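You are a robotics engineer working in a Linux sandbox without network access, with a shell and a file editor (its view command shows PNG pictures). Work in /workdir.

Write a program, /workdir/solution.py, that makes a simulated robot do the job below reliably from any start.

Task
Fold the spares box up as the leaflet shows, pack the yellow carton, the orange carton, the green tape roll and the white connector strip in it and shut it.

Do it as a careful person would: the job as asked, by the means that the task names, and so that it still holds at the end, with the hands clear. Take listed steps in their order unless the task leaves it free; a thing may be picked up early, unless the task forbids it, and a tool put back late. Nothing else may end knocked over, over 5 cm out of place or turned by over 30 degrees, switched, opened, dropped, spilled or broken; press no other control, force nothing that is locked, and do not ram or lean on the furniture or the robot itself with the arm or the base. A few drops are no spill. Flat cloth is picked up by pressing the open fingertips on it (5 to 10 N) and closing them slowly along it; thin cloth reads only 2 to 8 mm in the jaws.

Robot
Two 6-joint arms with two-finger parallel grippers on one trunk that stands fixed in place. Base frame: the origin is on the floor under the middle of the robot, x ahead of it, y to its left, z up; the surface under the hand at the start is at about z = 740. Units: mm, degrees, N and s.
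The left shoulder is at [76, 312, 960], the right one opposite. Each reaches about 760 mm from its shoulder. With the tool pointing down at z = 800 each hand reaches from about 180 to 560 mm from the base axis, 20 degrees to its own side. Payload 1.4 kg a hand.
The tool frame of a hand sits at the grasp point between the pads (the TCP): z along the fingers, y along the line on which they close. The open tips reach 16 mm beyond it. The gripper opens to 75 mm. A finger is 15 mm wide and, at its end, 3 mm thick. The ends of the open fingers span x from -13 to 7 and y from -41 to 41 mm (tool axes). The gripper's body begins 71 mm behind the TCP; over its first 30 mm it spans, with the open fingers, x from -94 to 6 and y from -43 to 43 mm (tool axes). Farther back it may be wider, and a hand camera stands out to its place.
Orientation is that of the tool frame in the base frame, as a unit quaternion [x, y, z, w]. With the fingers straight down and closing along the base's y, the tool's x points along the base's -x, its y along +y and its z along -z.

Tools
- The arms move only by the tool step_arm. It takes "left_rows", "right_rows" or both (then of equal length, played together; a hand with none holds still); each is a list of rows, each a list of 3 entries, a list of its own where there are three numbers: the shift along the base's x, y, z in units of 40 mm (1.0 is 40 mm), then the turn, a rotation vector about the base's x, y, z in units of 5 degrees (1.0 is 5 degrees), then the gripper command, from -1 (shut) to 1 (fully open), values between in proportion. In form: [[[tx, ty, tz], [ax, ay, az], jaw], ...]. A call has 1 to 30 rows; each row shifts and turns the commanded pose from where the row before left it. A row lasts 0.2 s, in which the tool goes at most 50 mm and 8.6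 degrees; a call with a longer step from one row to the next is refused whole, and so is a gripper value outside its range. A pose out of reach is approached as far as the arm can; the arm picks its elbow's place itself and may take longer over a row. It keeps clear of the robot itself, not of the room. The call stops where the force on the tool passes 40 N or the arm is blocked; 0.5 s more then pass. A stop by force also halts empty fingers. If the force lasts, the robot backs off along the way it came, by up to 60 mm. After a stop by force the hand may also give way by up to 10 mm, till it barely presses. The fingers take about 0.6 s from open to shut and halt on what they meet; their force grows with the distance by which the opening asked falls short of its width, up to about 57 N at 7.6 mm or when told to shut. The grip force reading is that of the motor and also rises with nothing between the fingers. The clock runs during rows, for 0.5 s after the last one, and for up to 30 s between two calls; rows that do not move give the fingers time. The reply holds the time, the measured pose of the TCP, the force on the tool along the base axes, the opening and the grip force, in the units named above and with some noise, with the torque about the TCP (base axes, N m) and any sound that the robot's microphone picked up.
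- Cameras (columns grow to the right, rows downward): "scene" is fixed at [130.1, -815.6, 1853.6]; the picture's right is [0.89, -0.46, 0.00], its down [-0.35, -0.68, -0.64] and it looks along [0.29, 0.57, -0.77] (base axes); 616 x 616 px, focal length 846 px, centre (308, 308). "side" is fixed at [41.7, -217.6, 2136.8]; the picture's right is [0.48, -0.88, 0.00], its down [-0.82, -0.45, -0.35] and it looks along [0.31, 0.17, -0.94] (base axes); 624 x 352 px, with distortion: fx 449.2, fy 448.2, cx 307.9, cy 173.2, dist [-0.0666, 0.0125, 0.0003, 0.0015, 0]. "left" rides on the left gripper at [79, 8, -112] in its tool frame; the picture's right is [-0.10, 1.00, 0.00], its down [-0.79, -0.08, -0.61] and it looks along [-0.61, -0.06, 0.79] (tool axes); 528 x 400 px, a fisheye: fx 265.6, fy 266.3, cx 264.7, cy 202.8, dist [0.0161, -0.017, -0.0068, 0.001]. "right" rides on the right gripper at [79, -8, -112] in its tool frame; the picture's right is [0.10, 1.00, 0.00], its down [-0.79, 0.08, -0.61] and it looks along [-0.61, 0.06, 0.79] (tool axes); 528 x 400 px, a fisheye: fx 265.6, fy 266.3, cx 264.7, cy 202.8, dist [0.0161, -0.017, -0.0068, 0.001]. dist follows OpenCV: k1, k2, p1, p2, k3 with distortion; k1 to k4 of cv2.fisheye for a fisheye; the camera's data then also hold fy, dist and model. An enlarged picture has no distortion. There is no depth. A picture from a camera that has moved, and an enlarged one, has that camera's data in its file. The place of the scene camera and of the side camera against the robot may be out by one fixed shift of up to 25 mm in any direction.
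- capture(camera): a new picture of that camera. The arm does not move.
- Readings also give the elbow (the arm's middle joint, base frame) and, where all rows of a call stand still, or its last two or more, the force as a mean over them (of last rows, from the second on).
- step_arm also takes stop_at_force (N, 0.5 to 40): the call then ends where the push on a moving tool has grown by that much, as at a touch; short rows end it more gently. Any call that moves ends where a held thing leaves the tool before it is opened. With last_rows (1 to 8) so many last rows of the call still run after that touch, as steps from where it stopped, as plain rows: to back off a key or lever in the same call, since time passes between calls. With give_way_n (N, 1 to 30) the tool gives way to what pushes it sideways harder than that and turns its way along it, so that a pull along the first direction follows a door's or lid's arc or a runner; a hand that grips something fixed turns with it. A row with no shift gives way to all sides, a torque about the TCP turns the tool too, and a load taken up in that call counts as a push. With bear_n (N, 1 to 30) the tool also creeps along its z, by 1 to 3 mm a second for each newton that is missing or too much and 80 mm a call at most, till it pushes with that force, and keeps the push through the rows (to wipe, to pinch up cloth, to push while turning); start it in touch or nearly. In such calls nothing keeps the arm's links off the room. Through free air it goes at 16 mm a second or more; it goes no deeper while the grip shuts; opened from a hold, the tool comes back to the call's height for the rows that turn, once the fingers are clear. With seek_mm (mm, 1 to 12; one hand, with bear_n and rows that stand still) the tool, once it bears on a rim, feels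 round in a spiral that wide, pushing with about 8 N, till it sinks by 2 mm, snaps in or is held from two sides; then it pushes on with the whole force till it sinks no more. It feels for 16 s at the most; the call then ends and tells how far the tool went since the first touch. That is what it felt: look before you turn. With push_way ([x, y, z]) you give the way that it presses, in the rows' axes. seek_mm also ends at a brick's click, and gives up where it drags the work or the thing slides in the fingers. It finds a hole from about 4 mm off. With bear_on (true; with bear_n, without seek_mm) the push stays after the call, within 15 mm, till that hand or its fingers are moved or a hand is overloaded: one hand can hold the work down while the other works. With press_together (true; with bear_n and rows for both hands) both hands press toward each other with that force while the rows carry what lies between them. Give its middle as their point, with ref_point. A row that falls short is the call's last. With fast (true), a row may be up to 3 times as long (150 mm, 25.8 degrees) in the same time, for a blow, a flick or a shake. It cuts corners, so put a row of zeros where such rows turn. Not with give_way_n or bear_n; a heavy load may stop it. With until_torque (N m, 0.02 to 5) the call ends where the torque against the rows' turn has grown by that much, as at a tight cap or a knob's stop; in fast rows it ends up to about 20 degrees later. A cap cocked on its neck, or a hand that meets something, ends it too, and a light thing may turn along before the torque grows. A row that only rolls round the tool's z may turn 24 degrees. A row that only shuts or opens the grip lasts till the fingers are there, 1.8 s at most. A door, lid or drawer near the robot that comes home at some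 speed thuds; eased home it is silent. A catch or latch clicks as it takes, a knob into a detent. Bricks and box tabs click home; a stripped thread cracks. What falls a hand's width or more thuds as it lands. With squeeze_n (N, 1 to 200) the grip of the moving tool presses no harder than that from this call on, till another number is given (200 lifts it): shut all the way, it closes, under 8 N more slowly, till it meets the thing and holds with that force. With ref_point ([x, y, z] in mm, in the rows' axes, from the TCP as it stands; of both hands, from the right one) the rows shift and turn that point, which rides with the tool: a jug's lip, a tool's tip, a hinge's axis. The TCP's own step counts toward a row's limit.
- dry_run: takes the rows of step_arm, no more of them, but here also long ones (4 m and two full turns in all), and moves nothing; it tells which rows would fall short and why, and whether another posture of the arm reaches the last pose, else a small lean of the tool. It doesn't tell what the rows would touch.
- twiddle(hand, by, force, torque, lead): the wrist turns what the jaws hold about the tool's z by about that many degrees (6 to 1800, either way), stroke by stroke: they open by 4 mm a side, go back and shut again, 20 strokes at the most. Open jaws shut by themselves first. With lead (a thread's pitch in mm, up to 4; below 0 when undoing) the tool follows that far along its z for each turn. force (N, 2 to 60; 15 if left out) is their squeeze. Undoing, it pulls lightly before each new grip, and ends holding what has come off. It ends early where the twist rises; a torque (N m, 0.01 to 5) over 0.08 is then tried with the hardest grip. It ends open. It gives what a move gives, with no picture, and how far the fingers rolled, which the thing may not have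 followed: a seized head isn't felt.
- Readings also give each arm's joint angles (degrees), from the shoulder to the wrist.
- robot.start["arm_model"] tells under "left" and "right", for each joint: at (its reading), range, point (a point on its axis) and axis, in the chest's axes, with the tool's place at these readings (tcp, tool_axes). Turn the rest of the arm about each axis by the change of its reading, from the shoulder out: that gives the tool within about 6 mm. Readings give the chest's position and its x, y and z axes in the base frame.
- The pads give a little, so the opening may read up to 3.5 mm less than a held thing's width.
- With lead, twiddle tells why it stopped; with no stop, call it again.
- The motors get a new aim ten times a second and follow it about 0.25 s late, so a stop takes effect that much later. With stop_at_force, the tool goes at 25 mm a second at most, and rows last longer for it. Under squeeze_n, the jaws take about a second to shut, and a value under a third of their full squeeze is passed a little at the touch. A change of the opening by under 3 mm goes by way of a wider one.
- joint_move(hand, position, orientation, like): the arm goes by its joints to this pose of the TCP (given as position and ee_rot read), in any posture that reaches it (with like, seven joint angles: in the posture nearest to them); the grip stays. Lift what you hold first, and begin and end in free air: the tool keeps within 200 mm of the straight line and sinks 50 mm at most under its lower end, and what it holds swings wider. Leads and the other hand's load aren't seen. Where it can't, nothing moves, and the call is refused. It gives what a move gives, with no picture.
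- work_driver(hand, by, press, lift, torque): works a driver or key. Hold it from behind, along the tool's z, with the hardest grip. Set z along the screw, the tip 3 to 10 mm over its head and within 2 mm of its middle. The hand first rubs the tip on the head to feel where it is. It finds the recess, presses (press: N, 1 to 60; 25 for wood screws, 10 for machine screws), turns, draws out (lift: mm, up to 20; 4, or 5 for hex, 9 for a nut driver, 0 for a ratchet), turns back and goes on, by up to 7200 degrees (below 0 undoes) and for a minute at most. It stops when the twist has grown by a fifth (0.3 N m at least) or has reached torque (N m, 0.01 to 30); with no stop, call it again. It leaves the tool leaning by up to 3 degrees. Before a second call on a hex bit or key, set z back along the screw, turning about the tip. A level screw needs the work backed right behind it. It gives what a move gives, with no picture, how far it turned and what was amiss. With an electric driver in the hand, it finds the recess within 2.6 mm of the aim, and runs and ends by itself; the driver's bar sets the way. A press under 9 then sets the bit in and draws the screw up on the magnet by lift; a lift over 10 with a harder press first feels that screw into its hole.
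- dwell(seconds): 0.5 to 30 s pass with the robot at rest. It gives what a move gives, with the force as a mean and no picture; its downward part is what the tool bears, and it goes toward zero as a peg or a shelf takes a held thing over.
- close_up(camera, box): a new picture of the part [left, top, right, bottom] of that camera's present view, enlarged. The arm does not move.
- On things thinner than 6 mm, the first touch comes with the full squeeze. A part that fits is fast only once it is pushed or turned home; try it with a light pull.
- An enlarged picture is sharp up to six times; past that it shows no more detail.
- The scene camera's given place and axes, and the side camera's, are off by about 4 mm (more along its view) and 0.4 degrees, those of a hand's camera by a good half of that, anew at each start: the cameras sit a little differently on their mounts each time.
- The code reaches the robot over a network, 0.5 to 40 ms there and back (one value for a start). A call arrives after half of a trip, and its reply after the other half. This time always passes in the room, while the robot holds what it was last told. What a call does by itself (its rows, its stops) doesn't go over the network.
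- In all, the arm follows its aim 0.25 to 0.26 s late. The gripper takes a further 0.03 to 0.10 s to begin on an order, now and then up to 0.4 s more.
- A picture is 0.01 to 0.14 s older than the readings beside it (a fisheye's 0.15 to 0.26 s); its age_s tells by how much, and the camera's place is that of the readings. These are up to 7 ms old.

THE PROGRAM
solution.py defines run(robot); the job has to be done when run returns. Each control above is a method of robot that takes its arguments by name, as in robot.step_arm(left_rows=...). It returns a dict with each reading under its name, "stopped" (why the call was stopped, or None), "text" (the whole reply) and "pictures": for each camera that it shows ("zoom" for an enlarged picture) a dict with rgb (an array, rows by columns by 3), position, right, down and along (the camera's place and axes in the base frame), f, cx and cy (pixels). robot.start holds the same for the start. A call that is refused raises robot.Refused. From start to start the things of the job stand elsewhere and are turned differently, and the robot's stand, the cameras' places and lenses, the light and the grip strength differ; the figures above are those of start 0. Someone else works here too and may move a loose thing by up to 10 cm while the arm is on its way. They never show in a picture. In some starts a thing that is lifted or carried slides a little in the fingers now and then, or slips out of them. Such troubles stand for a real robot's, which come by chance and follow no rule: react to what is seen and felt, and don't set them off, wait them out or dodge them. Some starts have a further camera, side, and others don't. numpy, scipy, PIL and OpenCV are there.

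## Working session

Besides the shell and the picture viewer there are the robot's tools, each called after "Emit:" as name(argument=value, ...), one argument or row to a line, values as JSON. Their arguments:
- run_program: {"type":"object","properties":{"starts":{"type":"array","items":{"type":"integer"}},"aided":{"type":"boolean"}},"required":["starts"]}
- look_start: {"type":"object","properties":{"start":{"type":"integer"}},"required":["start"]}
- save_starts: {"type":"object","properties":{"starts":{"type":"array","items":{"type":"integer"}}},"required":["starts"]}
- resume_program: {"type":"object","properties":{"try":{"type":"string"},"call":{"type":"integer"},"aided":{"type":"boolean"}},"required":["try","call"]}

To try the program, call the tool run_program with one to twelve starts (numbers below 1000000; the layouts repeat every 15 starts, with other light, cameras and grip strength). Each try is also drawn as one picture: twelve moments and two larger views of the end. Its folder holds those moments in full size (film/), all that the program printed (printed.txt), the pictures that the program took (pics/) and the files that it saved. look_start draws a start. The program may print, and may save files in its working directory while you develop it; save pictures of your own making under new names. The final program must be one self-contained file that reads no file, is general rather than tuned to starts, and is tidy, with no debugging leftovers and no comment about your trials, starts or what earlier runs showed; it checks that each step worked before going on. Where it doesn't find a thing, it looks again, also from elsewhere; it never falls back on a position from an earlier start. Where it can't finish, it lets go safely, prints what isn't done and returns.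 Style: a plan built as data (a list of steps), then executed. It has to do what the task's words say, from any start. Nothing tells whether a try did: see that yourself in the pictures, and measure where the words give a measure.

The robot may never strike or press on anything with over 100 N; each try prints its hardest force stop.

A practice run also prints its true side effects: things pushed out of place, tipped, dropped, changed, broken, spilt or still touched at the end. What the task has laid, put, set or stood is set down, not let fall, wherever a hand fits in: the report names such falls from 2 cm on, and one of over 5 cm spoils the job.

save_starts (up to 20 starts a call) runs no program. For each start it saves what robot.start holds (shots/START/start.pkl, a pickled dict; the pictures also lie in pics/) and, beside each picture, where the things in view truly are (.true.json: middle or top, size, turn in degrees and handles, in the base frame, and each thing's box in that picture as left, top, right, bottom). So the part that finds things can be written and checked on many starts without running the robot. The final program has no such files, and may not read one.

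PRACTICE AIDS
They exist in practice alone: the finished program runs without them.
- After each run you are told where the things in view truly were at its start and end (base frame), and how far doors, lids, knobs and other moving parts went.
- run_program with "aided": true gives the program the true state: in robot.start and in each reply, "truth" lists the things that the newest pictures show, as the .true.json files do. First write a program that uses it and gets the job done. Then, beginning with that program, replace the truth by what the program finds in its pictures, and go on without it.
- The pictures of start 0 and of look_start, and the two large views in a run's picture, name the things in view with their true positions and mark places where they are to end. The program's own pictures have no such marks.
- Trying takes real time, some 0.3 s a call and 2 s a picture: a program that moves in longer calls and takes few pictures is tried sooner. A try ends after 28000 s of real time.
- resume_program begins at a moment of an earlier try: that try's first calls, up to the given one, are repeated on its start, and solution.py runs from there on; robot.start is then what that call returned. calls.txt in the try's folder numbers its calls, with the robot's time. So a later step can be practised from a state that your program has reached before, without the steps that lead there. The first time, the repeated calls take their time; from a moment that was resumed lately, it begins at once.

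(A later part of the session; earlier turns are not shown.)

Emit:
run_program(
  starts=[1000,1001,1002,1003,1004,1005,1006,1007,1008,1009,1010,1011],
)

```text
start 1000: the program ran to its end; ended at 2254 s after 1231 calls; force stops 3, the hardest at 40 N; side effects: none; picture: runs/143_start1000/film.png
truly, at the start (base frame, mm): spares box middle [406.0, -265.0, 741.0], turned -2.0 degrees; yellow carton middle [363.0, 164.0, 749.0], turned -159.0 degrees; spares box inside top [406.0, -264.0, 743.0], turned -2.0 degrees; orange carton middle [494.0, 104.0, 749.0], turned -81.0 degrees; green tape roll middle [266.0, -46.0, 749.0], turned -94.0 degrees; white connector strip middle [290.0, 187.0, 748.0], turned -113.0 degrees; coffee grinder middle [445.0, 465.0, 808.0], turned -90.0 degrees; ring burr middle [305.0, 540.0, 752.0], turned -90.0 degrees; spares box left back ear middle [299.0, -156.0, 741.0], turned to 0.0 degrees (shut 90.0, open 0.0); brass thumb nut middle [305.0, 465.0, 747.0], turned -90.0 degrees; spares box left lid wing middle [313.0, -52.0, 741.0], turned to 0.0 degrees (shut 90.0, open 0.0); spares box back wall middle [409.0, -160.0, 741.0], turned to -0.0 degrees (shut 90.0, open 0.0); rusty burr middle [305.0, 375.0, 755.0], turned -90.0 degrees; spares box lid middle [413.0, -59.0, 741.0], turned to 0.0 degrees (shut 90.0, open 0.0); spares box left side middle [295.0, -261.0, 741.0], turned to 0.0 degrees (shut 90.0, open 0.0); hopper lid middle [420.0, 625.0, 754.0], turned -90.0 degrees
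truly, at the end (base frame, mm): spares box middle [371.0, -165.0, 741.0], turned 6.0 degrees; yellow carton middle [340.0, -198.0, 752.0], turned -173.0 degrees; spares box inside top [371.0, -164.0, 743.0], turned 6.0 degrees; orange carton middle [339.0, -150.0, 752.0], turned -24.0 degrees; green tape roll middle [398.0, -122.0, 752.0], turned 91.0 degrees; white connector strip middle [420.0, -182.0, 751.0], turned -84.0 degrees; brass thumb nut middle [305.0, 465.0, 747.0], turned -90.0 degrees; rusty burr middle [305.0, 375.0, 755.0], turned -90.0 degrees; ring burr middle [305.0, 540.0, 752.0], turned -90.0 degrees; coffee grinder middle [445.0, 465.0, 808.0], turned -90.0 degrees; new burr middle [350.0, 305.0, 755.0], turned -90.0 degrees; spares box left front ear middle [322.0, -249.0, 766.0], turned to 89.6 degrees (shut 90.0, open 0.0); spares box wall top middle [379.0, -244.0, 790.0], turned to 80.3 degrees (shut 90.0, open 0.0); spares box front wall middle [379.0, -247.0, 766.0], turned to 89.5 degrees (shut 90.0, open 0.0); spares box inner wall middle [378.0, -240.0, 767.0], turned to 98.7 degrees (shut 90.0, open 0.0); spares box lid flap middle [378.0, -235.0, 763.0], turned to 84.8 degrees (shut 90.0, open 0.0)
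truly, parts that move: spares box left back ear turns from 90 (shut) to 0 (open) degrees: 0 at the start, -26.3 to 153.4 on the way, 89.4 at the end; spares box left lid wing turns from 90 (shut) to 0 (open) degrees: 0 at the start, 0 to 161 on the way, 95.2 at the end; spares box back wall turns from 90 (shut) to 0 (open) degrees: -0 at the start, -3.7 to 91.1 on the way, 87.5 at the end; spares box lid turns from 90 (shut) to 0 (open) degrees: 0 at the start, -0.1 to 95 on the way, 94.9 at the end; spares box left side turns from 90 (shut) to 0 (open) degrees: 0 at the start, 0 to 147.1 on the way, 89.7 at the end; spares box left front ear turns from 90 (shut) to 0 (open) degrees: -0 at the start, -25.9 to 153 on the way, 89.6 at the end; spares box inner wall turns from 90 (shut) to 0 (open) degrees: 0 at the start, -0.1 to 121.5 on the way, 98.7 at the end; spares box wall top turns from 90 (shut) to 0 (open) degrees: -0 at the start, -1.9 to 81.5 on the way, 80.3 at the end
The box is folded, packed and shut.

start 1001: the program ran to its end; ended at 1760 s after 734 calls; force stops 2, the hardest at 40 N; side effects: none; picture: runs/143_start1001/film.png
truly, at the start (base frame, mm): spares box middle [438.0, -382.0, 741.0], turned -20.0 degrees; yellow carton middle [374.0, 71.0, 749.0], turned -5.0 degrees; spares box inside top [438.0, -381.0, 743.0], turned -20.0 degrees; orange carton middle [445.0, -9.0, 749.0], turned 34.0 degrees; green tape roll middle [524.0, 92.0, 749.0], turned -65.0 degrees; white connector strip middle [615.0, 41.0, 748.0], turned -178.0 degrees; brass thumb nut middle [305.0, 415.0, 747.0], turned -90.0 degrees; ring burr middle [305.0, 490.0, 752.0], turned -90.0 degrees; rusty burr middle [305.0, 325.0,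 755.0], turned -90.0 degrees; coffee grinder middle [445.0, 415.0, 808.0], turned -90.0 degrees; spares box left back ear middle [370.0, -246.0, 741.0], turned to 0.0 degrees (shut 90.0, open 0.0); new burr middle [350.0, 255.0, 755.0], turned -90.0 degrees; spares box left side middle [334.0, -345.0, 741.0], turned to 0.0 degrees (shut 90.0, open 0.0); spares box left lid wing middle [414.0, -151.0, 741.0], turned to 0.0 degrees (shut 90.0, open 0.0); hopper lid middle [420.0, 575.0, 754.0], turned -90.0 degrees; spares box back wall middle [474.0, -283.0, 741.0], turned to -0.0 degrees (shut 90.0, open 0.0)
truly, at the end (base frame, mm): spares box middle [346.0, -156.0, 741.0], turned -1.0 degrees; yellow carton middle [380.0, -103.0, 752.0], turned -180.0 degrees; spares box inside top [346.0, -154.0, 743.0], turned -1.0 degrees; orange carton middle [389.0, -183.0, 752.0], turned 88.0 degrees; green tape roll middle [328.0, -183.0, 752.0], turned -144.0 degrees; white connector strip middle [297.0, -118.0, 751.0], turned -91.0 degrees; brass thumb nut middle [305.0, 415.0, 747.0], turned -90.0 degrees; ring burr middle [305.0, 490.0, 752.0], turned -90.0 degrees; rusty burr middle [305.0, 325.0, 755.0], turned -90.0 degrees; coffee grinder middle [445.0, 415.0, 808.0], turned -90.0 degrees; spares box wall top middle [344.0, -235.0, 789.0], turned to 91.1 degrees (shut 90.0, open 0.0); spares box left front ear middle [287.0, -233.0, 766.0], turned to 89.6 degrees (shut 90.0, open 0.0); spares box front wall middle [344.0, -238.0, 766.0], turned to 89.4 degrees (shut 90.0, open 0.0); spares box inner wall middle [345.0, -231.0, 766.0], turned to 88.0 degrees (shut 90.0, open 0.0); new burr middle [350.0, 255.0, 755.0], turned -90.0 degrees; spares box lid flap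 middle [345.0, -226.0, 763.0], turned to 84.8 degrees (shut 90.0, open 0.0)
truly, parts that move: spares box left back ear turns from 90 (shut) to 0 (open) degrees: 0 at the start, -2.8 to 153.4 on the way, 89.4 at the end; spares box left side turns from 90 (shut) to 0 (open) degrees: 0 at the start, 0 to 136.5 on the way, 89.7 at the end; spares box left lid wing turns from 90 (shut) to 0 (open) degrees: 0 at the start, -0.3 to 164.3 on the way, 97 at the end; spares box back wall turns from 90 (shut) to 0 (open) degrees: -0 at the start, -1.5 to 90.8 on the way, 87.5 at the end; spares box left front ear turns from 90 (shut) to 0 (open) degrees: -0 at the start, -2.7 to 140.1 on the way, 89.6 at the end; spares box front wall turns from 90 (shut) to 0 (open) degrees: -0 at the start, -0.2 to 93.5 on the way, 89.4 at the end; spares box wall top turns from 90 (shut) to 0 (open) degrees: -0 at the start, -0.8 to 96.5 on the way, 91.1 at the end; spares box inner wall turns from 90 (shut) to 0 (open) degrees: 0 at the start, -0.1 to 111.1 on the way, 88 at the end
The box is folded, packed and shut.

start 1002: the program ran to its end; ended at 1905 s after 787 calls; force stops 0; side effects: none; picture: runs/143_start1002/film.png
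truly, at the start (base frame, mm): spares box middle [473.0, -160.0, 741.0], turned -16.0 degrees; yellow carton middle [353.0, 252.0, 749.0], turned 57.0 degrees; spares box inside top [474.0, -159.0, 743.0], turned -16.0 degrees; orange carton middle [607.0, 205.0, 749.0], turned -28.0 degrees; green tape roll middle [516.0, 237.0, 749.0], turned 76.0 degrees; white connector strip middle [432.0, 270.0, 748.0], turned 94.0 degrees; spares box left back ear middle [397.0, -28.0, 741.0], turned to 0.0 degrees (shut 90.0, open 0.0); spares box left side middle [367.0, -129.0, 741.0], turned to 0.0 degrees (shut 90.0, open 0.0); spares box left lid wing middle [436.0, 69.0, 741.0], turned to 0.0 degrees (shut 90.0, open 0.0); spares box left front ear middle [337.0, -232.0, 741.0], turned to -0.0 degrees (shut 90.0, open 0.0); spares box back wall middle [503.0, -59.0, 741.0], turned to -0.0 degrees (shut 90.0, open 0.0); new burr middle [400.0, 405.0, 755.0], turned -90.0 degrees; spares box lid middle [532.0, 38.0, 741.0], turned to 0.0 degrees (shut 90.0, open 0.0); spares box front wall middle [444.0, -262.0, 741.0], turned to -0.0 degrees (shut 90.0, open 0.0); spares box lid flap middle [559.0, 130.0, 741.0], turned to 0.0 degrees (shut 90.0, open 0.0); spares box wall top middle [436.0, -288.0, 741.0], turned to -0.0 degrees (shut 90.0, open 0.0)
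truly, at the end (base frame, mm): spares box middle [390.0, -172.0, 741.0], turned -8.0 degrees; yellow carton middle [364.0, -185.0, 752.0], turned 23.0 degrees; spares box inside top [390.0, -170.0, 743.0], turned -8.0 degrees; orange carton middle [426.0, -134.0, 752.0], turned -9.0 degrees; green tape roll middle [422.0, -206.0, 752.0], turned -5.0 degrees; white connector strip middle [350.0, -132.0, 751.0], turned 82.0 degrees; rusty burr middle [355.0, 475.0, 755.0], turned -90.0 degrees; new burr middle [400.0, 405.0, 755.0], turned -90.0 degrees; brass thumb nut middle [355.0, 565.0, 747.0], turned -90.0 degrees; spares box wall top middle [379.0, -250.0, 789.0], turned to 93.6 degrees (shut 90.0, open 0.0); spares box left front ear middle [322.0, -242.0, 766.0], turned to 89.6 degrees (shut 90.0, open 0.0); spares box front wall middle [379.0, -253.0, 766.0], turned to 89.4 degrees (shut 90.0, open 0.0); spares box inner wall middle [380.0, -246.0, 765.0], turned to 85.5 degrees (shut 90.0, open 0.0); spares box lid flap middle [380.0, -242.0, 768.0], turned to 86.2 degrees (shut 90.0, open 0.0); ring burr middle [355.0, 640.0, 752.0], turned -90.0 degrees; coffee grinder middle [495.0, 565.0, 808.0], turned -90.0 degrees
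truly, parts that move: spares box left back ear turns from 90 (shut) to 0 (open) degrees: 0 at the start, -9.9 to 139.3 on the way, 89.4 at the end; spares box left side turns from 90 (shut) to 0 (open) degrees: 0 at the start, 0 to 140.8 on the way, 89.6 at the end; spares box left lid wing turns from 90 (shut) to 0 (open) degrees: 0 at the start, 0 to 148.7 on the way, 87.8 at the end; spares box left front ear turns from 90 (shut) to 0 (open) degrees: -0 at the start, -9.6 to 139.7 on the way, 89.6 at the end; spares box back wall turns from 90 (shut) to 0 (open) degrees: -0 at the start, -4.5 to 90.8 on the way, 87.4 at the end; spares box lid turns from 90 (shut) to 0 (open) degrees: 0 at the start, -0.3 to 93.4 on the way, 93.4 at the end; spares box front wall turns from 90 (shut) to 0 (open) degrees: -0 at the start, -0.3 to 90.6 on the way, 89.4 at the end; spares box lid flap turns from 90 (shut) to 0 (open) degrees: 0 at the start, 0 to 110.8 on the way, 86.2 at the end
The box is folded, packed and shut.

start 1003: the program ran to its end; ended at 1689 s after 695 calls; force stops 0; side effects: none; picture: runs/143_start1003/film.png
truly, at the start (base frame, mm): spares box middle [417.0, -60.0, 741.0], turned -160.0 degrees; yellow carton middle [424.0, 275.0, 749.0], turned 62.0 degrees; spares box inside top [417.0, -62.0, 743.0], turned -160.0 degrees; orange carton middle [338.0, 177.0, 749.0], turned 48.0 degrees; green tape roll middle [539.0, 280.0, 749.0], turned -80.0 degrees; white connector strip middle [645.0, 115.0, 748.0], turned 134.0 degrees; spares box right front ear middle [276.0, 3.0, 741.0], turned to -0.0 degrees (shut 90.0, open 0.0); spares box right side middle [313.0, -98.0, 741.0], turned to 0.0 degrees (shut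 90.0, open 0.0); spares box front wall middle [380.0, 39.0, 741.0], turned to -0.0 degrees (shut 90.0, open 0.0); spares box inner wall middle [361.0, 90.0, 741.0], turned to 0.0 degrees (shut 90.0, open 0.0); spares box wall top middle [371.0, 65.0, 741.0], turned to -0.0 degrees (shut 90.0, open 0.0); spares box right back ear middle [349.0, -197.0, 741.0], turned to 0.0 degrees (shut 90.0, open 0.0); spares box back wall middle [453.0, -159.0, 741.0], turned to -0.0 degrees (shut 90.0, open 0.0); spares box left front ear middle [483.0, 79.0, 741.0], turned to -0.0 degrees (shut 90.0, open 0.0); spares box left side middle [520.0, -22.0, 741.0], turned to 0.0 degrees (shut 90.0, open 0.0); spares box right lid wing middle [394.0, -291.0, 741.0], turned to 0.0 degrees (shut 90.0, open 0.0)
truly, at the end (base frame, mm): spares box middle [437.0, 1.0, 741.0], turned -179.0 degrees; yellow carton middle [480.0, -41.0, 752.0], turned -89.0 degrees; spares box inside top [437.0, -1.0, 743.0], turned -179.0 degrees; orange carton middle [463.0, 34.0, 752.0], turned 3.0 degrees; green tape roll middle [399.0, -51.0, 752.0], turned 85.0 degrees; white connector strip middle [400.0, 12.0, 751.0], turned 92.0 degrees; rusty burr middle [355.0, 525.0, 755.0], turned -90.0 degrees; new burr middle [400.0, 455.0, 755.0], turned -90.0 degrees; brass thumb nut middle [355.0, 615.0, 747.0], turned -90.0 degrees; coffee grinder middle [495.0, 615.0, 808.0], turned -90.0 degrees; scrap tray middle [540.0, 450.0, 751.0], turned -90.0 degrees; ring burr middle [355.0, 690.0, 752.0], turned -90.0 degrees; spares box right front ear middle [379.0, 78.0, 766.0], turned to 89.6 degrees (shut 90.0, open 0.0); spares box wall top middle [436.0, 79.0, 790.0], turned to 89.9 degrees (shut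 90.0, open 0.0); spares box right back ear middle [379.0, -79.0, 766.0], turned to 89.4 degrees (shut 90.0, open 0.0); spares box front wall middle [436.0, 83.0, 766.0], turned to 89.4 degrees (shut 90.0, open 0.0)
truly, parts that move: spares box right front ear turns from 90 (shut) to 0 (open) degrees: -0 at the start, -12.2 to 140.3 on the way, 89.6 at the end; spares box right side turns from 90 (shut) to 0 (open) degrees: 0 at the start, 0 to 142 on the way, 89.6 at the end; spares box front wall turns from 90 (shut) to 0 (open) degrees: -0 at the start, -3 to 90.5 on the way, 89.4 at the end; spares box inner wall turns from 90 (shut) to 0 (open) degrees: 0 at the start, -0.1 to 111.1 on the way, 89.3 at the end; spares box wall top turns from 90 (shut) to 0 (open) degrees: -0 at the start, -1.6 to 97.4 on the way, 89.9 at the end; spares box right back ear turns from 90 (shut) to 0 (open) degrees: 0 at the start, -12.5 to 152.5 on the way, 89.4 at the end; spares box back wall turns from 90 (shut) to 0 (open) degrees: -0 at the start, -1.2 to 90.6 on the way, 87.5 at the end; spares box left front ear turns from 90 (shut) to 0 (open) degrees: -0 at the start, -12.7 to 140.9 on the way, 89.6 at the end
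The box is folded, packed and shut.

start 1004: the program ran to its end; ended at 1888 s after 788 calls; force stops 1, the hardest at 40 N; side effects: none; picture: runs/143_start1004/film.png
truly, at the start (base frame, mm): spares box middle [443.0, -263.0, 741.0], turned -14.0 degrees; yellow carton middle [357.0, 113.0, 749.0], turned 131.0 degrees; spares box inside top [443.0, -261.0, 743.0], turned -14.0 degrees; orange carton middle [723.0, 91.0, 749.0], turned -16.0 degrees; green tape roll middle [465.0, 114.0, 749.0], turned 155.0 degrees; white connector strip middle [542.0, 188.0, 748.0], turned -163.0 degrees; brass thumb nut middle [355.0, 515.0, 747.0], turned -90.0 degrees; spares box left side middle [335.0, -236.0, 741.0], turned to 0.0 degrees (shut 90.0, open 0.0); spares box left back ear middle [361.0, -134.0, 741.0], turned to 0.0 degrees (shut 90.0, open 0.0); rusty burr middle [355.0, 425.0, 755.0], turned -90.0 degrees; ring burr middle [355.0, 590.0, 752.0], turned -90.0 degrees; coffee grinder middle [495.0, 515.0, 808.0], turned -90.0 degrees; spares box back wall middle [468.0, -160.0, 741.0], turned to -0.0 degrees (shut 90.0, open 0.0); new burr middle [400.0, 355.0, 755.0], turned -90.0 degrees; spares box left lid wing middle [396.0, -36.0, 741.0], turned to 0.0 degrees (shut 90.0, open 0.0); spares box left front ear middle [309.0, -341.0, 741.0], turned to -0.0 degrees (shut 90.0, open 0.0)
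truly, at the end (base frame, mm): spares box middle [409.0, -158.0, 741.0], turned -6.0 degrees; yellow carton middle [370.0, -188.0, 752.0], turned 175.0 degrees; spares box inside top [409.0, -156.0, 743.0], turned -6.0 degrees; orange carton middle [439.0, -107.0, 752.0], turned -5.0 degrees; green tape roll middle [435.0, -184.0, 752.0], turned 23.0 degrees; white connector strip middle [359.0, -125.0, 751.0], turned -96.0 degrees; rusty burr middle [355.0, 425.0, 755.0], turned -90.0 degrees; brass thumb nut middle [355.0, 515.0, 747.0], turned -90.0 degrees; new burr middle [400.0, 355.0, 755.0], turned -90.0 degrees; ring burr middle [355.0, 590.0, 752.0], turned -90.0 degrees; spares box left front ear middle [344.0, -230.0, 766.0], turned to 89.6 degrees (shut 90.0, open 0.0); spares box wall top middle [401.0, -236.0, 789.0], turned to 92.7 degrees (shut 90.0, open 0.0); spares box front wall middle [401.0, -239.0, 766.0], turned to 89.4 degrees (shut 90.0, open 0.0); coffee grinder middle [495.0, 515.0, 808.0], turned -90.0 degrees; spares box inner wall middle [401.0, -232.0, 766.0], turned to 86.5 degrees (shut 90.0, open 0.0); spares box lid flap middle [402.0, -228.0, 764.0], turned to 84.9 degrees (shut 90.0, open 0.0)
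truly, parts that move: spares box left side turns from 90 (shut) to 0 (open) degrees: 0 at the start, 0 to 141.8 on the way, 89.6 at the end; spares box left back ear turns from 90 (shut) to 0 (open) degrees: 0 at the start, -12 to 153.3 on the way, 89.4 at the end; spares box back wall turns from 90 (shut) to 0 (open) degrees: -0 at the start, -5.1 to 90.8 on the way, 87.5 at the end; spares box left lid wing turns from 90 (shut) to 0 (open) degrees: 0 at the start, -0.5 to 149.1 on the way, 87.8 at the end; spares box left front ear turns from 90 (shut) to 0 (open) degrees: -0 at the start, -11.7 to 140.4 on the way, 89.6 at the end; spares box lid turns from 90 (shut) to 0 (open) degrees: 0 at the start, -1.3 to 94.8 on the way, 94.8 at the end; spares box front wall turns from 90 (shut) to 0 (open) degrees: -0 at the start, -0.3 to 90.6 on the way, 89.4 at the end; spares box inner wall turns from 90 (shut) to 0 (open) degrees: 0 at the start, -0.3 to 110.5 on the way, 86.5 at the end
The box is folded, packed and shut.

start 1005: the program ran to its end; ended at 1748 s after 722 calls; force stops 2, the hardest at 40 N; side effects: none; picture: runs/143_start1005/film.png
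truly, at the start (base frame, mm): spares box middle [489.0, -187.0, 741.0], turned 19.0 degrees; yellow carton middle [335.0, 202.0, 749.0], turned -115.0 degrees; spares box inside top [488.0, -185.0, 743.0], turned 19.0 degrees; orange carton middle [475.0, 176.0, 749.0], turned -90.0 degrees; green tape roll middle [645.0, 43.0, 749.0], turned 128.0 degrees; white connector strip middle [571.0, 167.0, 748.0], turned -160.0 degrees; spares box left back ear middle [350.0, -124.0, 741.0], turned to 0.0 degrees (shut 90.0, open 0.0); spares box left lid wing middle [325.0, -22.0, 741.0], turned to 0.0 degrees (shut 90.0, open 0.0); spares box left side middle [384.0, -223.0, 741.0], turned to 0.0 degrees (shut 90.0, open 0.0); spares box back wall middle [454.0, -87.0, 741.0], turned to -0.0 degrees (shut 90.0, open 0.0); spares box lid middle [421.0, 8.0, 741.0], turned to 0.0 degrees (shut 90.0, open 0.0); brass thumb nut middle [355.0, 465.0, 747.0], turned -90.0 degrees; ring burr middle [355.0, 540.0, 752.0], turned -90.0 degrees; rusty burr middle [355.0, 375.0, 755.0], turned -90.0 degrees; spares box left front ear middle [420.0, -325.0, 741.0], turned to -0.0 degrees (shut 90.0, open 0.0); spares box lid flap middle [390.0, 98.0, 741.0], turned to 0.0 degrees (shut 90.0, open 0.0)
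truly, at the end (base frame, mm): spares box middle [417.0, -119.0, 741.0], turned 12.0 degrees; yellow carton middle [464.0, -145.0, 752.0], turned -77.0 degrees; spares box inside top [417.0, -117.0, 743.0], turned 12.0 degrees; orange carton middle [403.0, -155.0, 752.0], turned -168.0 degrees; green tape roll middle [430.0, -81.0, 752.0], turned 45.0 degrees; white connector strip middle [379.0, -98.0, 751.0], turned 103.0 degrees; rusty burr middle [355.0, 375.0, 755.0], turned -90.0 degrees; brass thumb nut middle [355.0, 465.0, 747.0], turned -90.0 degrees; ring burr middle [355.0, 540.0, 752.0], turned -90.0 degrees; new burr middle [400.0, 305.0, 755.0], turned -90.0 degrees; coffee grinder middle [495.0, 465.0, 808.0], turned -90.0 degrees; spares box left front ear middle [378.0, -207.0, 766.0], turned to 89.6 degrees (shut 90.0, open 0.0); spares box wall top middle [434.0, -196.0, 789.0], turned to 92.3 degrees (shut 90.0, open 0.0); spares box front wall middle [434.0, -199.0, 766.0], turned to 89.4 degrees (shut 90.0, open 0.0); hopper lid middle [470.0, 625.0, 754.0], turned -90.0 degrees; spares box inner wall middle [433.0, -192.0, 766.0], turned to 87.0 degrees (shut 90.0, open 0.0)
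truly, parts that move: spares box left back ear turns from 90 (shut) to 0 (open) degrees: 0 at the start, -9.1 to 153.7 on the way, 89.4 at the end; spares box left lid wing turns from 90 (shut) to 0 (open) degrees: 0 at the start, 0 to 171 on the way, 101.1 at the end; spares box left side turns from 90 (shut) to 0 (open) degrees: 0 at the start, 0 to 140.5 on the way, 89.6 at the end; spares box back wall turns from 90 (shut) to 0 (open) degrees: -0 at the start, -1 to 91 on the way, 87.6 at the end; spares box lid turns from 90 (shut) to 0 (open) degrees: 0 at the start, -0.1 to 94.8 on the way, 94.8 at the end; spares box left front ear turns from 90 (shut) to 0 (open) degrees: -0 at the start, -8.9 to 139.8 on the way, 89.6 at the end; spares box lid flap turns from 90 (shut) to 0 (open) degrees: 0 at the start, 0 to 115.8 on the way, 84.7 at the end; spares box inner wall turns from 90 (shut) to 0 (open) degrees: 0 at the start, -1.1 to 108.2 on the way, 87 at the end
The box is folded, packed and shut.

start 1006: the program ran to its end; ended at 1824 s after 753 calls; force stops 4, the hardest at 40 N; side effects: none; picture: runs/143_start1006/film.png
truly, at the start (base frame, mm): spares box middle [448.0, -332.0, 741.0], turned 18.0 degrees; yellow carton middle [675.0, 52.0, 749.0], turned -114.0 degrees; spares box inside top [448.0, -330.0, 743.0], turned 18.0 degrees; orange carton middle [428.0, 148.0, 749.0], turned -177.0 degrees; green tape roll middle [299.0, 195.0, 749.0], turned 113.0 degrees; white connector strip middle [532.0, -15.0, 748.0], turned 72.0 degrees; brass thumb nut middle [305.0, 415.0, 747.0], turned -90.0 degrees; ring burr middle [305.0, 490.0, 752.0], turned -90.0 degrees; rusty burr middle [305.0, 325.0, 755.0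], turned -90.0 degrees; coffee grinder middle [445.0, 415.0, 808.0], turned -90.0 degrees; spares box left lid wing middle [289.0, -163.0, 741.0], turned to 0.0 degrees (shut 90.0, open 0.0); spares box lid middle [385.0, -135.0, 741.0], turned to 0.0 degrees (shut 90.0, open 0.0); spares box left back ear middle [311.0, -265.0, 741.0], turned to 0.0 degrees (shut 90.0, open 0.0); new burr middle [350.0, 255.0, 755.0], turned -90.0 degrees; spares box lid flap middle [356.0, -44.0, 741.0], turned to 0.0 degrees (shut 90.0, open 0.0); spares box back wall middle [416.0, -231.0, 741.0], turned to -0.0 degrees (shut 90.0, open 0.0)
truly, at the end (base frame, mm): spares box middle [351.0, -166.0, 741.0], turned -3.0 degrees; yellow carton middle [316.0, -194.0, 752.0], turned 178.0 degrees; spares box inside top [351.0, -164.0, 743.0], turned -3.0 degrees; green tape roll middle [382.0, -182.0, 752.0], turned -60.0 degrees; white connector strip middle [314.0, -127.0, 751.0], turned 87.0 degrees; brass thumb nut middle [305.0, 415.0, 747.0], turned -90.0 degrees; rusty burr middle [305.0, 325.0, 755.0], turned -90.0 degrees; coffee grinder middle [445.0, 415.0, 808.0], turned -90.0 degrees; spares box wall top middle [347.0, -244.0, 789.0], turned to 92.7 degrees (shut 90.0, open 0.0); spares box left front ear middle [290.0, -241.0, 766.0], turned to 89.6 degrees (shut 90.0, open 0.0); new burr middle [350.0, 255.0, 755.0], turned -90.0 degrees; spares box front wall middle [347.0, -247.0, 766.0], turned to 89.4 degrees (shut 90.0, open 0.0); spares box inner wall middle [347.0, -240.0, 766.0], turned to 86.5 degrees (shut 90.0, open 0.0); spares box lid flap middle [347.0, -236.0, 763.0], turned to 84.8 degrees (shut 90.0, open 0.0); hopper lid middle [420.0, 575.0,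 754.0], turned -90.0 degrees; spares box right front ear middle [404.0, -247.0, 766.0], turned to 89.6 degrees (shut 90.0, open 0.0)
truly, parts that move: spares box left lid wing turns from 90 (shut) to 0 (open) degrees: 0 at the start, 0 to 165 on the way, 97.5 at the end; spares box lid turns from 90 (shut) to 0 (open) degrees: 0 at the start, -1.8 to 95 on the way, 94.9 at the end; spares box left back ear turns from 90 (shut) to 0 (open) degrees: 0 at the start, -11.8 to 152.8 on the way, 89.4 at the end; spares box lid flap turns from 90 (shut) to 0 (open) degrees: 0 at the start, 0 to 105.8 on the way, 84.8 at the end; spares box back wall turns from 90 (shut) to 0 (open) degrees: -0 at the start, -1.4 to 90.9 on the way, 87.5 at the end; spares box left side turns from 90 (shut) to 0 (open) degrees: 0 at the start, -0.1 to 141.7 on the way, 89.7 at the end; spares box left front ear turns from 90 (shut) to 0 (open) degrees: -0 at the start, -11.6 to 140.3 on the way, 89.6 at the end; spares box front wall turns from 90 (shut) to 0 (open) degrees: -0 at the start, -0.2 to 90.5 on the way, 89.4 at the end
The box is folded, packed and shut.

start 1007: the program ran to its end; ended at 2248 s after 974 calls; force stops 1, the hardest at 40 N; side effects: none; picture: runs/143_start1007/film.png
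truly, at the start (base frame, mm): spares box middle [483.0, -224.0, 741.0], turned -3.0 degrees; yellow carton middle [523.0, 201.0, 749.0], turned 176.0 degrees; spares box inside top [483.0, -223.0, 743.0], turned -3.0 degrees; orange carton middle [554.0, 128.0, 749.0], turned 44.0 degrees; green tape roll middle [410.0, 133.0, 749.0], turned 123.0 degrees; white connector strip middle [742.0, 197.0, 748.0], turned 1.0 degrees; spares box left back ear middle [377.0, -114.0, 741.0], turned to 0.0 degrees (shut 90.0, open 0.0); spares box left side middle [372.0, -219.0, 741.0], turned to 0.0 degrees (shut 90.0, open 0.0); brass thumb nut middle [355.0, 465.0, 747.0], turned -90.0 degrees; spares box left lid wing middle [392.0, -10.0, 741.0], turned to 0.0 degrees (shut 90.0, open 0.0); ring burr middle [355.0, 540.0, 752.0], turned -90.0 degrees; rusty burr middle [355.0, 375.0, 755.0], turned -90.0 degrees; spares box back wall middle [488.0, -119.0, 741.0], turned to -0.0 degrees (shut 90.0, open 0.0); spares box left front ear middle [368.0, -326.0, 741.0], turned to -0.0 degrees (shut 90.0, open 0.0); spares box lid middle [492.0, -18.0, 741.0], turned to 0.0 degrees (shut 90.0, open 0.0); coffee grinder middle [495.0, 465.0, 808.0], turned -90.0 degrees
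truly, at the end (base frame, mm): spares box middle [404.0, -148.0, 741.0], turned -2.0 degrees; yellow carton middle [368.0, -175.0, 752.0], turned 177.0 degrees; spares box inside top [404.0, -147.0, 743.0], turned -2.0 degrees; orange carton middle [360.0, -105.0, 752.0], turned 88.0 degrees; green tape roll middle [435.0, -172.0, 752.0], turned 99.0 degrees; white connector strip middle [414.0, -103.0, 751.0], turned 177.0 degrees; brass thumb nut middle [355.0, 465.0, 747.0], turned -90.0 degrees; rusty burr middle [355.0, 375.0, 755.0], turned -90.0 degrees; ring burr middle [355.0, 540.0, 752.0], turned -90.0 degrees; new burr middle [400.0, 305.0, 755.0], turned -90.0 degrees; spares box left front ear middle [344.0, -225.0, 765.0], turned to 89.6 degrees (shut 90.0, open 0.0); spares box wall top middle [401.0, -227.0, 789.0], turned to 94.0 degrees (shut 90.0, open 0.0); coffee grinder middle [495.0, 465.0, 808.0], turned -90.0 degrees; spares box front wall middle [401.0, -230.0, 766.0], turned to 89.4 degrees (shut 90.0, open 0.0); spares box inner wall middle [401.0, -223.0, 765.0], turned to 85.1 degrees (shut 90.0, open 0.0); spares box lid flap middle [401.0, -219.0, 763.0], turned to 84.8 degrees (shut 90.0, open 0.0)
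truly, parts that move: spares box left back ear turns from 90 (shut) to 0 (open) degrees: 0 at the start, 0 to 150.1 on the way, 89.5 at the end; spares box left side turns from 90 (shut) to 0 (open) degrees: 0 at the start, 0 to 134.1 on the way, 90.8 at the end; spares box left lid wing turns from 90 (shut) to 0 (open) degrees: 0 at the start, 0 to 159.6 on the way, 94.7 at the end; spares box back wall turns from 90 (shut) to 0 (open) degrees: -0 at the start, -5.7 to 90.8 on the way, 87.5 at the end; spares box left front ear turns from 90 (shut) to 0 (open) degrees: -0 at the start, -0 to 140.5 on the way, 89.6 at the end; spares box lid turns from 90 (shut) to 0 (open) degrees: 0 at the start, -0.2 to 95 on the way, 94.9 at the end; spares box inner wall turns from 90 (shut) to 0 (open) degrees: 0 at the start, 0 to 107.6 on the way, 85.1 at the end; spares box wall top turns from 90 (shut) to 0 (open) degrees: -0 at the start, -1.4 to 97.4 on the way, 94 at the end
The box is folded, packed and shut.

start 1008: the program ran to its end; ended at 1660 s after 694 calls; force stops 0; side effects: none; picture: runs/143_start1008/film.png
truly, at the start (base frame, mm): spares box middle [499.0, -97.0, 741.0], turned 148.0 degrees; yellow carton middle [412.0, 240.0, 749.0], turned 50.0 degrees; spares box inside top [499.0, -98.0, 743.0], turned 148.0 degrees; orange carton middle [530.0, 209.0, 749.0], turned 5.0 degrees; green tape roll middle [404.0, 168.0, 749.0], turned -93.0 degrees; white connector strip middle [597.0, 140.0, 748.0], turned 124.0 degrees; spares box right back ear middle [350.0, -128.0, 741.0], turned to 0.0 degrees (shut 90.0, open 0.0); spares box right side middle [405.0, -39.0, 741.0], turned to 0.0 degrees (shut 90.0, open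 0.0); spares box right lid wing middle [304.0, -222.0, 741.0], turned to 0.0 degrees (shut 90.0, open 0.0); spares box back wall middle [444.0, -187.0, 741.0], turned to -0.0 degrees (shut 90.0, open 0.0); spares box lid middle [391.0, -272.0, 741.0], turned to 0.0 degrees (shut 90.0, open 0.0); spares box right front ear middle [462.0, 53.0, 741.0], turned to -0.0 degrees (shut 90.0, open 0.0); spares box front wall middle [555.0, -6.0, 741.0], turned to -0.0 degrees (shut 90.0, open 0.0); spares box lid flap middle [341.0, -354.0, 741.0], turned to 0.0 degrees (shut 90.0, open 0.0); spares box left back ear middle [538.0, -244.0, 741.0], turned to 0.0 degrees (shut 90.0, open 0.0); spares box wall top middle [569.0, 17.0, 741.0], turned to -0.0 degrees (shut 90.0, open 0.0)
truly, at the end (base frame, mm): spares box middle [421.0, 36.0, 741.0], turned -174.0 degrees; yellow carton middle [374.0, 62.0, 752.0], turned -84.0 degrees; orange carton middle [465.0, 8.0, 752.0], turned -83.0 degrees; green tape roll middle [386.0, -3.0, 752.0], turned -119.0 degrees; white connector strip middle [450.0, 70.0, 751.0], turned -174.0 degrees; rusty burr middle [355.0, 475.0, 755.0], turned -90.0 degrees; new burr middle [400.0, 405.0, 755.0], turned -90.0 degrees; brass thumb nut middle [355.0, 565.0, 747.0], turned -90.0 degrees; ring burr middle [355.0, 640.0, 752.0], turned -90.0 degrees; coffee grinder middle [495.0, 565.0, 808.0], turned -90.0 degrees; scrap tray middle [540.0, 400.0, 751.0], turned -90.0 degrees; spares box wall top middle [413.0, 115.0, 789.0], turned to 93.1 degrees (shut 90.0, open 0.0); spares box front wall middle [413.0, 118.0, 766.0], turned to 89.4 degrees (shut 90.0, open 0.0); spares box inner wall middle [413.0, 111.0, 765.0], turned to 86.2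 degrees (shut 90.0, open 0.0); spares box lid flap middle [414.0, 106.0, 763.0], turned to 84.6 degrees (shut 90.0, open 0.0); spares box left front ear middle [470.0, 120.0, 766.0], turned to 89.6 degrees (shut 90.0, open 0.0)
truly, parts that move: spares box right back ear turns from 90 (shut) to 0 (open) degrees: 0 at the start, -12.8 to 152.5 on the way, 89.5 at the end; spares box right side turns from 90 (shut) to 0 (open) degrees: 0 at the start, 0 to 142.1 on the way, 90.6 at the end; spares box right lid wing turns from 90 (shut) to 0 (open) degrees: 0 at the start, 0 to 153.3 on the way, 90.5 at the end; spares box back wall turns from 90 (shut) to 0 (open) degrees: -0 at the start, -2.6 to 91 on the way, 87.5 at the end; spares box lid turns from 90 (shut) to 0 (open) degrees: 0 at the start, -0.2 to 95 on the way, 94.9 at the end; spares box right front ear turns from 90 (shut) to 0 (open) degrees: -0 at the start, -12.5 to 139.8 on the way, 89.6 at the end; spares box front wall turns from 90 (shut) to 0 (open) degrees: -0 at the start, -0.7 to 90.5 on the way, 89.4 at the end; spares box lid flap turns from 90 (shut) to 0 (open) degrees: 0 at the start, 0 to 107 on the way, 84.6 at the end
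The box is folded, packed and shut.

start 1009: the program ran to its end; ended at 1834 s after 754 calls; force stops 0; side effects: none; picture: runs/143_start1009/film.png
truly, at the start (base frame, mm): spares box middle [515.0, -170.0, 741.0], turned 167.0 degrees; yellow carton middle [491.0, 222.0, 749.0], turned 39.0 degrees; spares box inside top [515.0, -172.0, 743.0], turned 167.0 degrees; orange carton middle [463.0, 66.0, 749.0], turned -63.0 degrees; green tape roll middle [603.0, 177.0, 749.0], turned 12.0 degrees; white connector strip middle [623.0, 52.0, 748.0], turned 62.0 degrees; rusty burr middle [405.0, 425.0, 755.0], turned -90.0 degrees; brass thumb nut middle [405.0, 515.0, 747.0], turned -90.0 degrees; spares box right side middle [408.0, -145.0, 741.0], turned to 0.0 degrees (shut 90.0, open 0.0); ring burr middle [405.0, 590.0, 752.0], turned -90.0 degrees; new burr middle [450.0, 355.0, 755.0], turned -90.0 degrees; spares box right front ear middle [433.0, -40.0, 741.0], turned to -0.0 degrees (shut 90.0, open 0.0); spares box right back ear middle [384.0, -247.0, 741.0], turned to 0.0 degrees (shut 90.0, open 0.0); coffee grinder middle [545.0, 515.0, 808.0], turned -90.0 degrees; spares box right lid wing middle [369.0, -351.0, 741.0], turned to 0.0 degrees (shut 90.0, open 0.0); spares box front wall middle [540.0, -67.0, 741.0], turned to -0.0 degrees (shut 90.0, open 0.0)
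truly, at the end (base frame, mm): spares box middle [470.0, 40.0, 741.0], turned -173.0 degrees; yellow carton middle [443.0, 54.0, 752.0], turned -82.0 degrees; spares box inside top [470.0, 38.0, 743.0], turned -173.0 degrees; orange carton middle [498.0, 76.0, 752.0], turned -172.0 degrees; green tape roll middle [509.0, 0.0, 752.0], turned -42.0 degrees; white connector strip middle [624.0, 52.0, 748.0], turned 63.0 degrees; rusty burr middle [405.0, 425.0, 755.0], turned -90.0 degrees; brass thumb nut middle [405.0, 515.0, 747.0], turned -90.0 degrees; new burr middle [450.0, 355.0, 755.0], turned -90.0 degrees; ring burr middle [405.0, 590.0, 752.0], turned -90.0 degrees; coffee grinder middle [545.0, 515.0, 808.0], turned -90.0 degrees; spares box right lid wing middle [419.0, -178.0, 760.0], turned to 98.1 degrees (shut 90.0, open 0.0); spares box lid flap middle [508.0, -250.0, 759.0], turned to 60.2 degrees (shut 90.0, open 0.0); scrap tray middle [590.0, 350.0, 751.0], turned -90.0 degrees; spares box right front ear middle [403.0, 111.0, 765.0], turned to 89.6 degrees (shut 90.0, open 0.0); spares box wall top middle [460.0, 118.0, 789.0], turned to 91.3 degrees (shut 90.0, open 0.0)
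truly, parts that move: spares box right side turns from 90 (shut) to 0 (open) degrees: 0 at the start, 0 to 140 on the way, 90.2 at the end; spares box right front ear turns from 90 (shut) to 0 (open) degrees: -0 at the start, -7.8 to 140.1 on the way, 89.6 at the end; spares box right back ear turns from 90 (shut) to 0 (open) degrees: 0 at the start, -8.1 to 152.8 on the way, 90 at the end; spares box right lid wing turns from 90 (shut) to 0 (open) degrees: 0 at the start, 0 to 163.5 on the way, 98.1 at the end; spares box front wall turns from 90 (shut) to 0 (open) degrees: -0 at the start, -6.6 to 90.5 on the way, 89.4 at the end; spares box lid flap turns from 90 (shut) to 0 (open) degrees: 0 at the start, 0 to 103.6 on the way, 60.2 at the end; spares box lid turns from 90 (shut) to 0 (open) degrees: 0 at the start, -0.2 to 1.9 on the way, 0 at the end; spares box back wall turns from 90 (shut) to 0 (open) degrees: -0 at the start, -1.1 to 6.4 on the way, 0 at the end
Stopped because [629.  47. 792.] is out of the left hand's reach. Not done: pack the four spares; raise the back wall and the lid; shut the lid with its wings and its flap inside; take the hands away

start 1010: the program ran to its end; ended at 2162 s after 897 calls; force stops 1, the hardest at 40 N; side effects: none; picture: runs/143_start1010/film.png
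truly, at the start (base frame, mm): spares box middle [470.0, -282.0, 741.0], turned -6.0 degrees; yellow carton middle [394.0, 245.0, 749.0], turned -91.0 degrees; spares box inside top [471.0, -280.0, 743.0], turned -6.0 degrees; orange carton middle [607.0, 140.0, 749.0], turned 73.0 degrees; green tape roll middle [311.0, 117.0, 749.0], turned -114.0 degrees; white connector strip middle [508.0, 228.0, 748.0], turned 36.0 degrees; spares box left back ear middle [372.0, -165.0, 741.0], turned to 0.0 degrees (shut 90.0, open 0.0); spares box left lid wing middle [393.0, -63.0, 741.0], turned to 0.0 degrees (shut 90.0, open 0.0); spares box left side middle [360.0, -270.0, 741.0], turned to 0.0 degrees (shut 90.0, open 0.0); spares box back wall middle [482.0, -177.0, 741.0], turned to -0.0 degrees (shut 90.0, open 0.0); rusty burr middle [355.0, 425.0, 755.0], turned -90.0 degrees; brass thumb nut middle [355.0, 515.0, 747.0], turned -90.0 degrees; spares box lid middle [493.0, -77.0, 741.0], turned to 0.0 degrees (shut 90.0, open 0.0); ring burr middle [355.0, 590.0, 752.0], turned -90.0 degrees; new burr middle [400.0, 355.0, 755.0], turned -90.0 degrees; spares box left front ear middle [349.0, -377.0, 741.0], turned to -0.0 degrees (shut 90.0, open 0.0)
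truly, at the end (base frame, mm): spares box middle [365.0, -172.0, 741.0], turned 4.0 degrees; spares box inside top [364.0, -171.0, 743.0], turned 4.0 degrees; orange carton middle [318.0, -145.0, 752.0], turned 94.0 degrees; green tape roll middle [327.0, -198.0, 752.0], turned -158.0 degrees; white connector strip middle [415.0, -199.0, 751.0], turned 94.0 degrees; rusty burr middle [355.0, 425.0, 755.0], turned -90.0 degrees; brass thumb nut middle [355.0, 515.0, 747.0], turned -90.0 degrees; spares box left front ear middle [314.0, -255.0, 765.0], turned to 89.6 degrees (shut 90.0, open 0.0); spares box wall top middle [370.0, -251.0, 789.0], turned to 92.0 degrees (shut 90.0, open 0.0); new burr middle [400.0, 355.0, 755.0], turned -90.0 degrees; spares box front wall middle [371.0, -254.0, 766.0], turned to 89.4 degrees (shut 90.0, open 0.0); ring burr middle [355.0, 590.0, 752.0], turned -90.0 degrees; spares box inner wall middle [370.0, -247.0, 766.0], turned to 87.1 degrees (shut 90.0, open 0.0); spares box lid flap middle [370.0, -242.0, 765.0], turned to 85.5 degrees (shut 90.0, open 0.0); spares box right front ear middle [428.0, -246.0, 766.0], turned to 89.6 degrees (shut 90.0, open 0.0); coffee grinder middle [495.0, 515.0, 808.0], turned -90.0 degrees
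truly, parts that move: spares box left back ear turns from 90 (shut) to 0 (open) degrees: 0 at the start, -10.3 to 153.9 on the way, 89.5 at the end; spares box left lid wing turns from 90 (shut) to 0 (open) degrees: 0 at the start, 0 to 151.3 on the way, 89.5 at the end; spares box left side turns from 90 (shut) to 0 (open) degrees: 0 at the start, -0.1 to 141 on the way, 90.6 at the end; spares box back wall turns from 90 (shut) to 0 (open) degrees: -0 at the start, -4.9 to 90.9 on the way, 87.5 at the end; spares box lid turns from 90 (shut) to 0 (open) degrees: 0 at the start, -0.1 to 94.2 on the way, 94.2 at the end; spares box left front ear turns from 90 (shut) to 0 (open) degrees: -0 at the start, -10 to 139.8 on the way, 89.6 at the end; spares box inner wall turns from 90 (shut) to 0 (open) degrees: 0 at the start, -0.1 to 110.5 on the way, 87.1 at the end; spares box wall top turns from 90 (shut) to 0 (open) degrees: -0 at the start, -0.8 to 93.9 on the way, 92 at the end
The box is folded, packed and shut.

start 1011: the program ran to its end; ended at 1789 s after 732 calls; force stops 1, the hardest at 40 N; side effects: none; picture: runs/143_start1011/film.png
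truly, at the start (base frame, mm): spares box middle [521.0, -153.0, 741.0], turned 33.0 degrees; yellow carton middle [566.0, 127.0, 749.0], turned -19.0 degrees; spares box inside top [520.0, -151.0, 743.0], turned 33.0 degrees; orange carton middle [399.0, 267.0, 749.0], turned -93.0 degrees; green tape roll middle [502.0, 213.0, 749.0], turned 167.0 degrees; white connector strip middle [630.0, 299.0, 748.0], turned -80.0 degrees; spares box left lid wing middle [322.0, -33.0, 741.0], turned to 0.0 degrees (shut 90.0, open 0.0); spares box left back ear middle [370.0, -125.0, 741.0], turned to 0.0 degrees (shut 90.0, open 0.0); spares box lid middle [408.0, 20.0, 741.0], turned to -0.0 degrees (shut 90.0, open 0.0); spares box lid flap middle [355.0, 100.0, 741.0], turned to 0.0 degrees (shut 90.0, open 0.0); spares box back wall middle [463.0, -64.0, 741.0], turned to -0.0 degrees (shut 90.0, open 0.0); spares box left side middle [428.0, -213.0, 741.0], turned to 0.0 degrees (shut 90.0, open 0.0); spares box right lid wing middle [490.0, 78.0, 741.0], turned to 0.0 degrees (shut 90.0, open 0.0); spares box right back ear middle [555.0, -4.0, 741.0], turned to 0.0 degrees (shut 90.0, open 0.0); spares box left front ear middle [487.0, -303.0, 741.0], turned to -0.0 degrees (shut 90.0, open 0.0); spares box right side middle [613.0, -92.0, 741.0], turned to 0.0 degrees (shut 90.0, open 0.0)
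truly, at the end (base frame, mm): spares box middle [436.0, -104.0, 741.0], turned 2.0 degrees; yellow carton middle [403.0, -142.0, 752.0], turned -177.0 degrees; spares box inside top [436.0, -102.0, 743.0], turned 2.0 degrees; orange carton middle [390.0, -70.0, 752.0], turned -87.0 degrees; green tape roll middle [443.0, -60.0, 752.0], turned 174.0 degrees; white connector strip middle [484.0, -126.0, 751.0], turned -89.0 degrees; rusty burr middle [405.0, 525.0, 755.0], turned -90.0 degrees; new burr middle [450.0, 455.0, 755.0], turned -90.0 degrees; brass thumb nut middle [405.0, 615.0, 747.0], turned -90.0 degrees; spares box left front ear middle [381.0, -184.0, 766.0], turned to 89.6 degrees (shut 90.0, open 0.0); spares box wall top middle [439.0, -183.0, 789.0], turned to 92.7 degrees (shut 90.0, open 0.0); ring burr middle [405.0, 690.0, 752.0], turned -90.0 degrees; spares box front wall middle [439.0, -186.0, 766.0], turned to 89.4 degrees (shut 90.0, open 0.0); spares box inner wall middle [439.0, -179.0, 766.0], turned to 86.5 degrees (shut 90.0, open 0.0); coffee grinder middle [545.0, 615.0, 808.0], turned -90.0 degrees; spares box lid flap middle [438.0, -174.0, 764.0], turned to 85.1 degrees (shut 90.0, open 0.0)
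truly, parts that move: spares box left lid wing turns from 90 (shut) to 0 (open) degrees: 0 at the start, 0 to 162.7 on the way, 96 at the end; spares box left back ear turns from 90 (shut) to 0 (open) degrees: 0 at the start, -13.8 to 152.4 on the way, 89.4 at the end; spares box lid turns from 90 (shut) to 0 (open) degrees: -0 at the start, -0.1 to 94.6 on the way, 94.6 at the end; spares box lid flap turns from 90 (shut) to 0 (open) degrees: 0 at the start, 0 to 109.5 on the way, 85.1 at the end; spares box back wall turns from 90 (shut) to 0 (open) degrees: -0 at the start, -1.1 to 90.9 on the way, 87.5 at the end; spares box left side turns from 90 (shut) to 0 (open) degrees: 0 at the start, 0 to 142.7 on the way, 89.6 at the end; spares box right lid wing turns from 90 (shut) to 0 (open) degrees: 0 at the start, 0 to 153.9 on the way, 90.9 at the end; spares box right back ear turns from 90 (shut) to 0 (open) degrees: 0 at the start, -10.6 to 149.6 on the way, 89.4 at the end
The box is folded, packed and shut.
```

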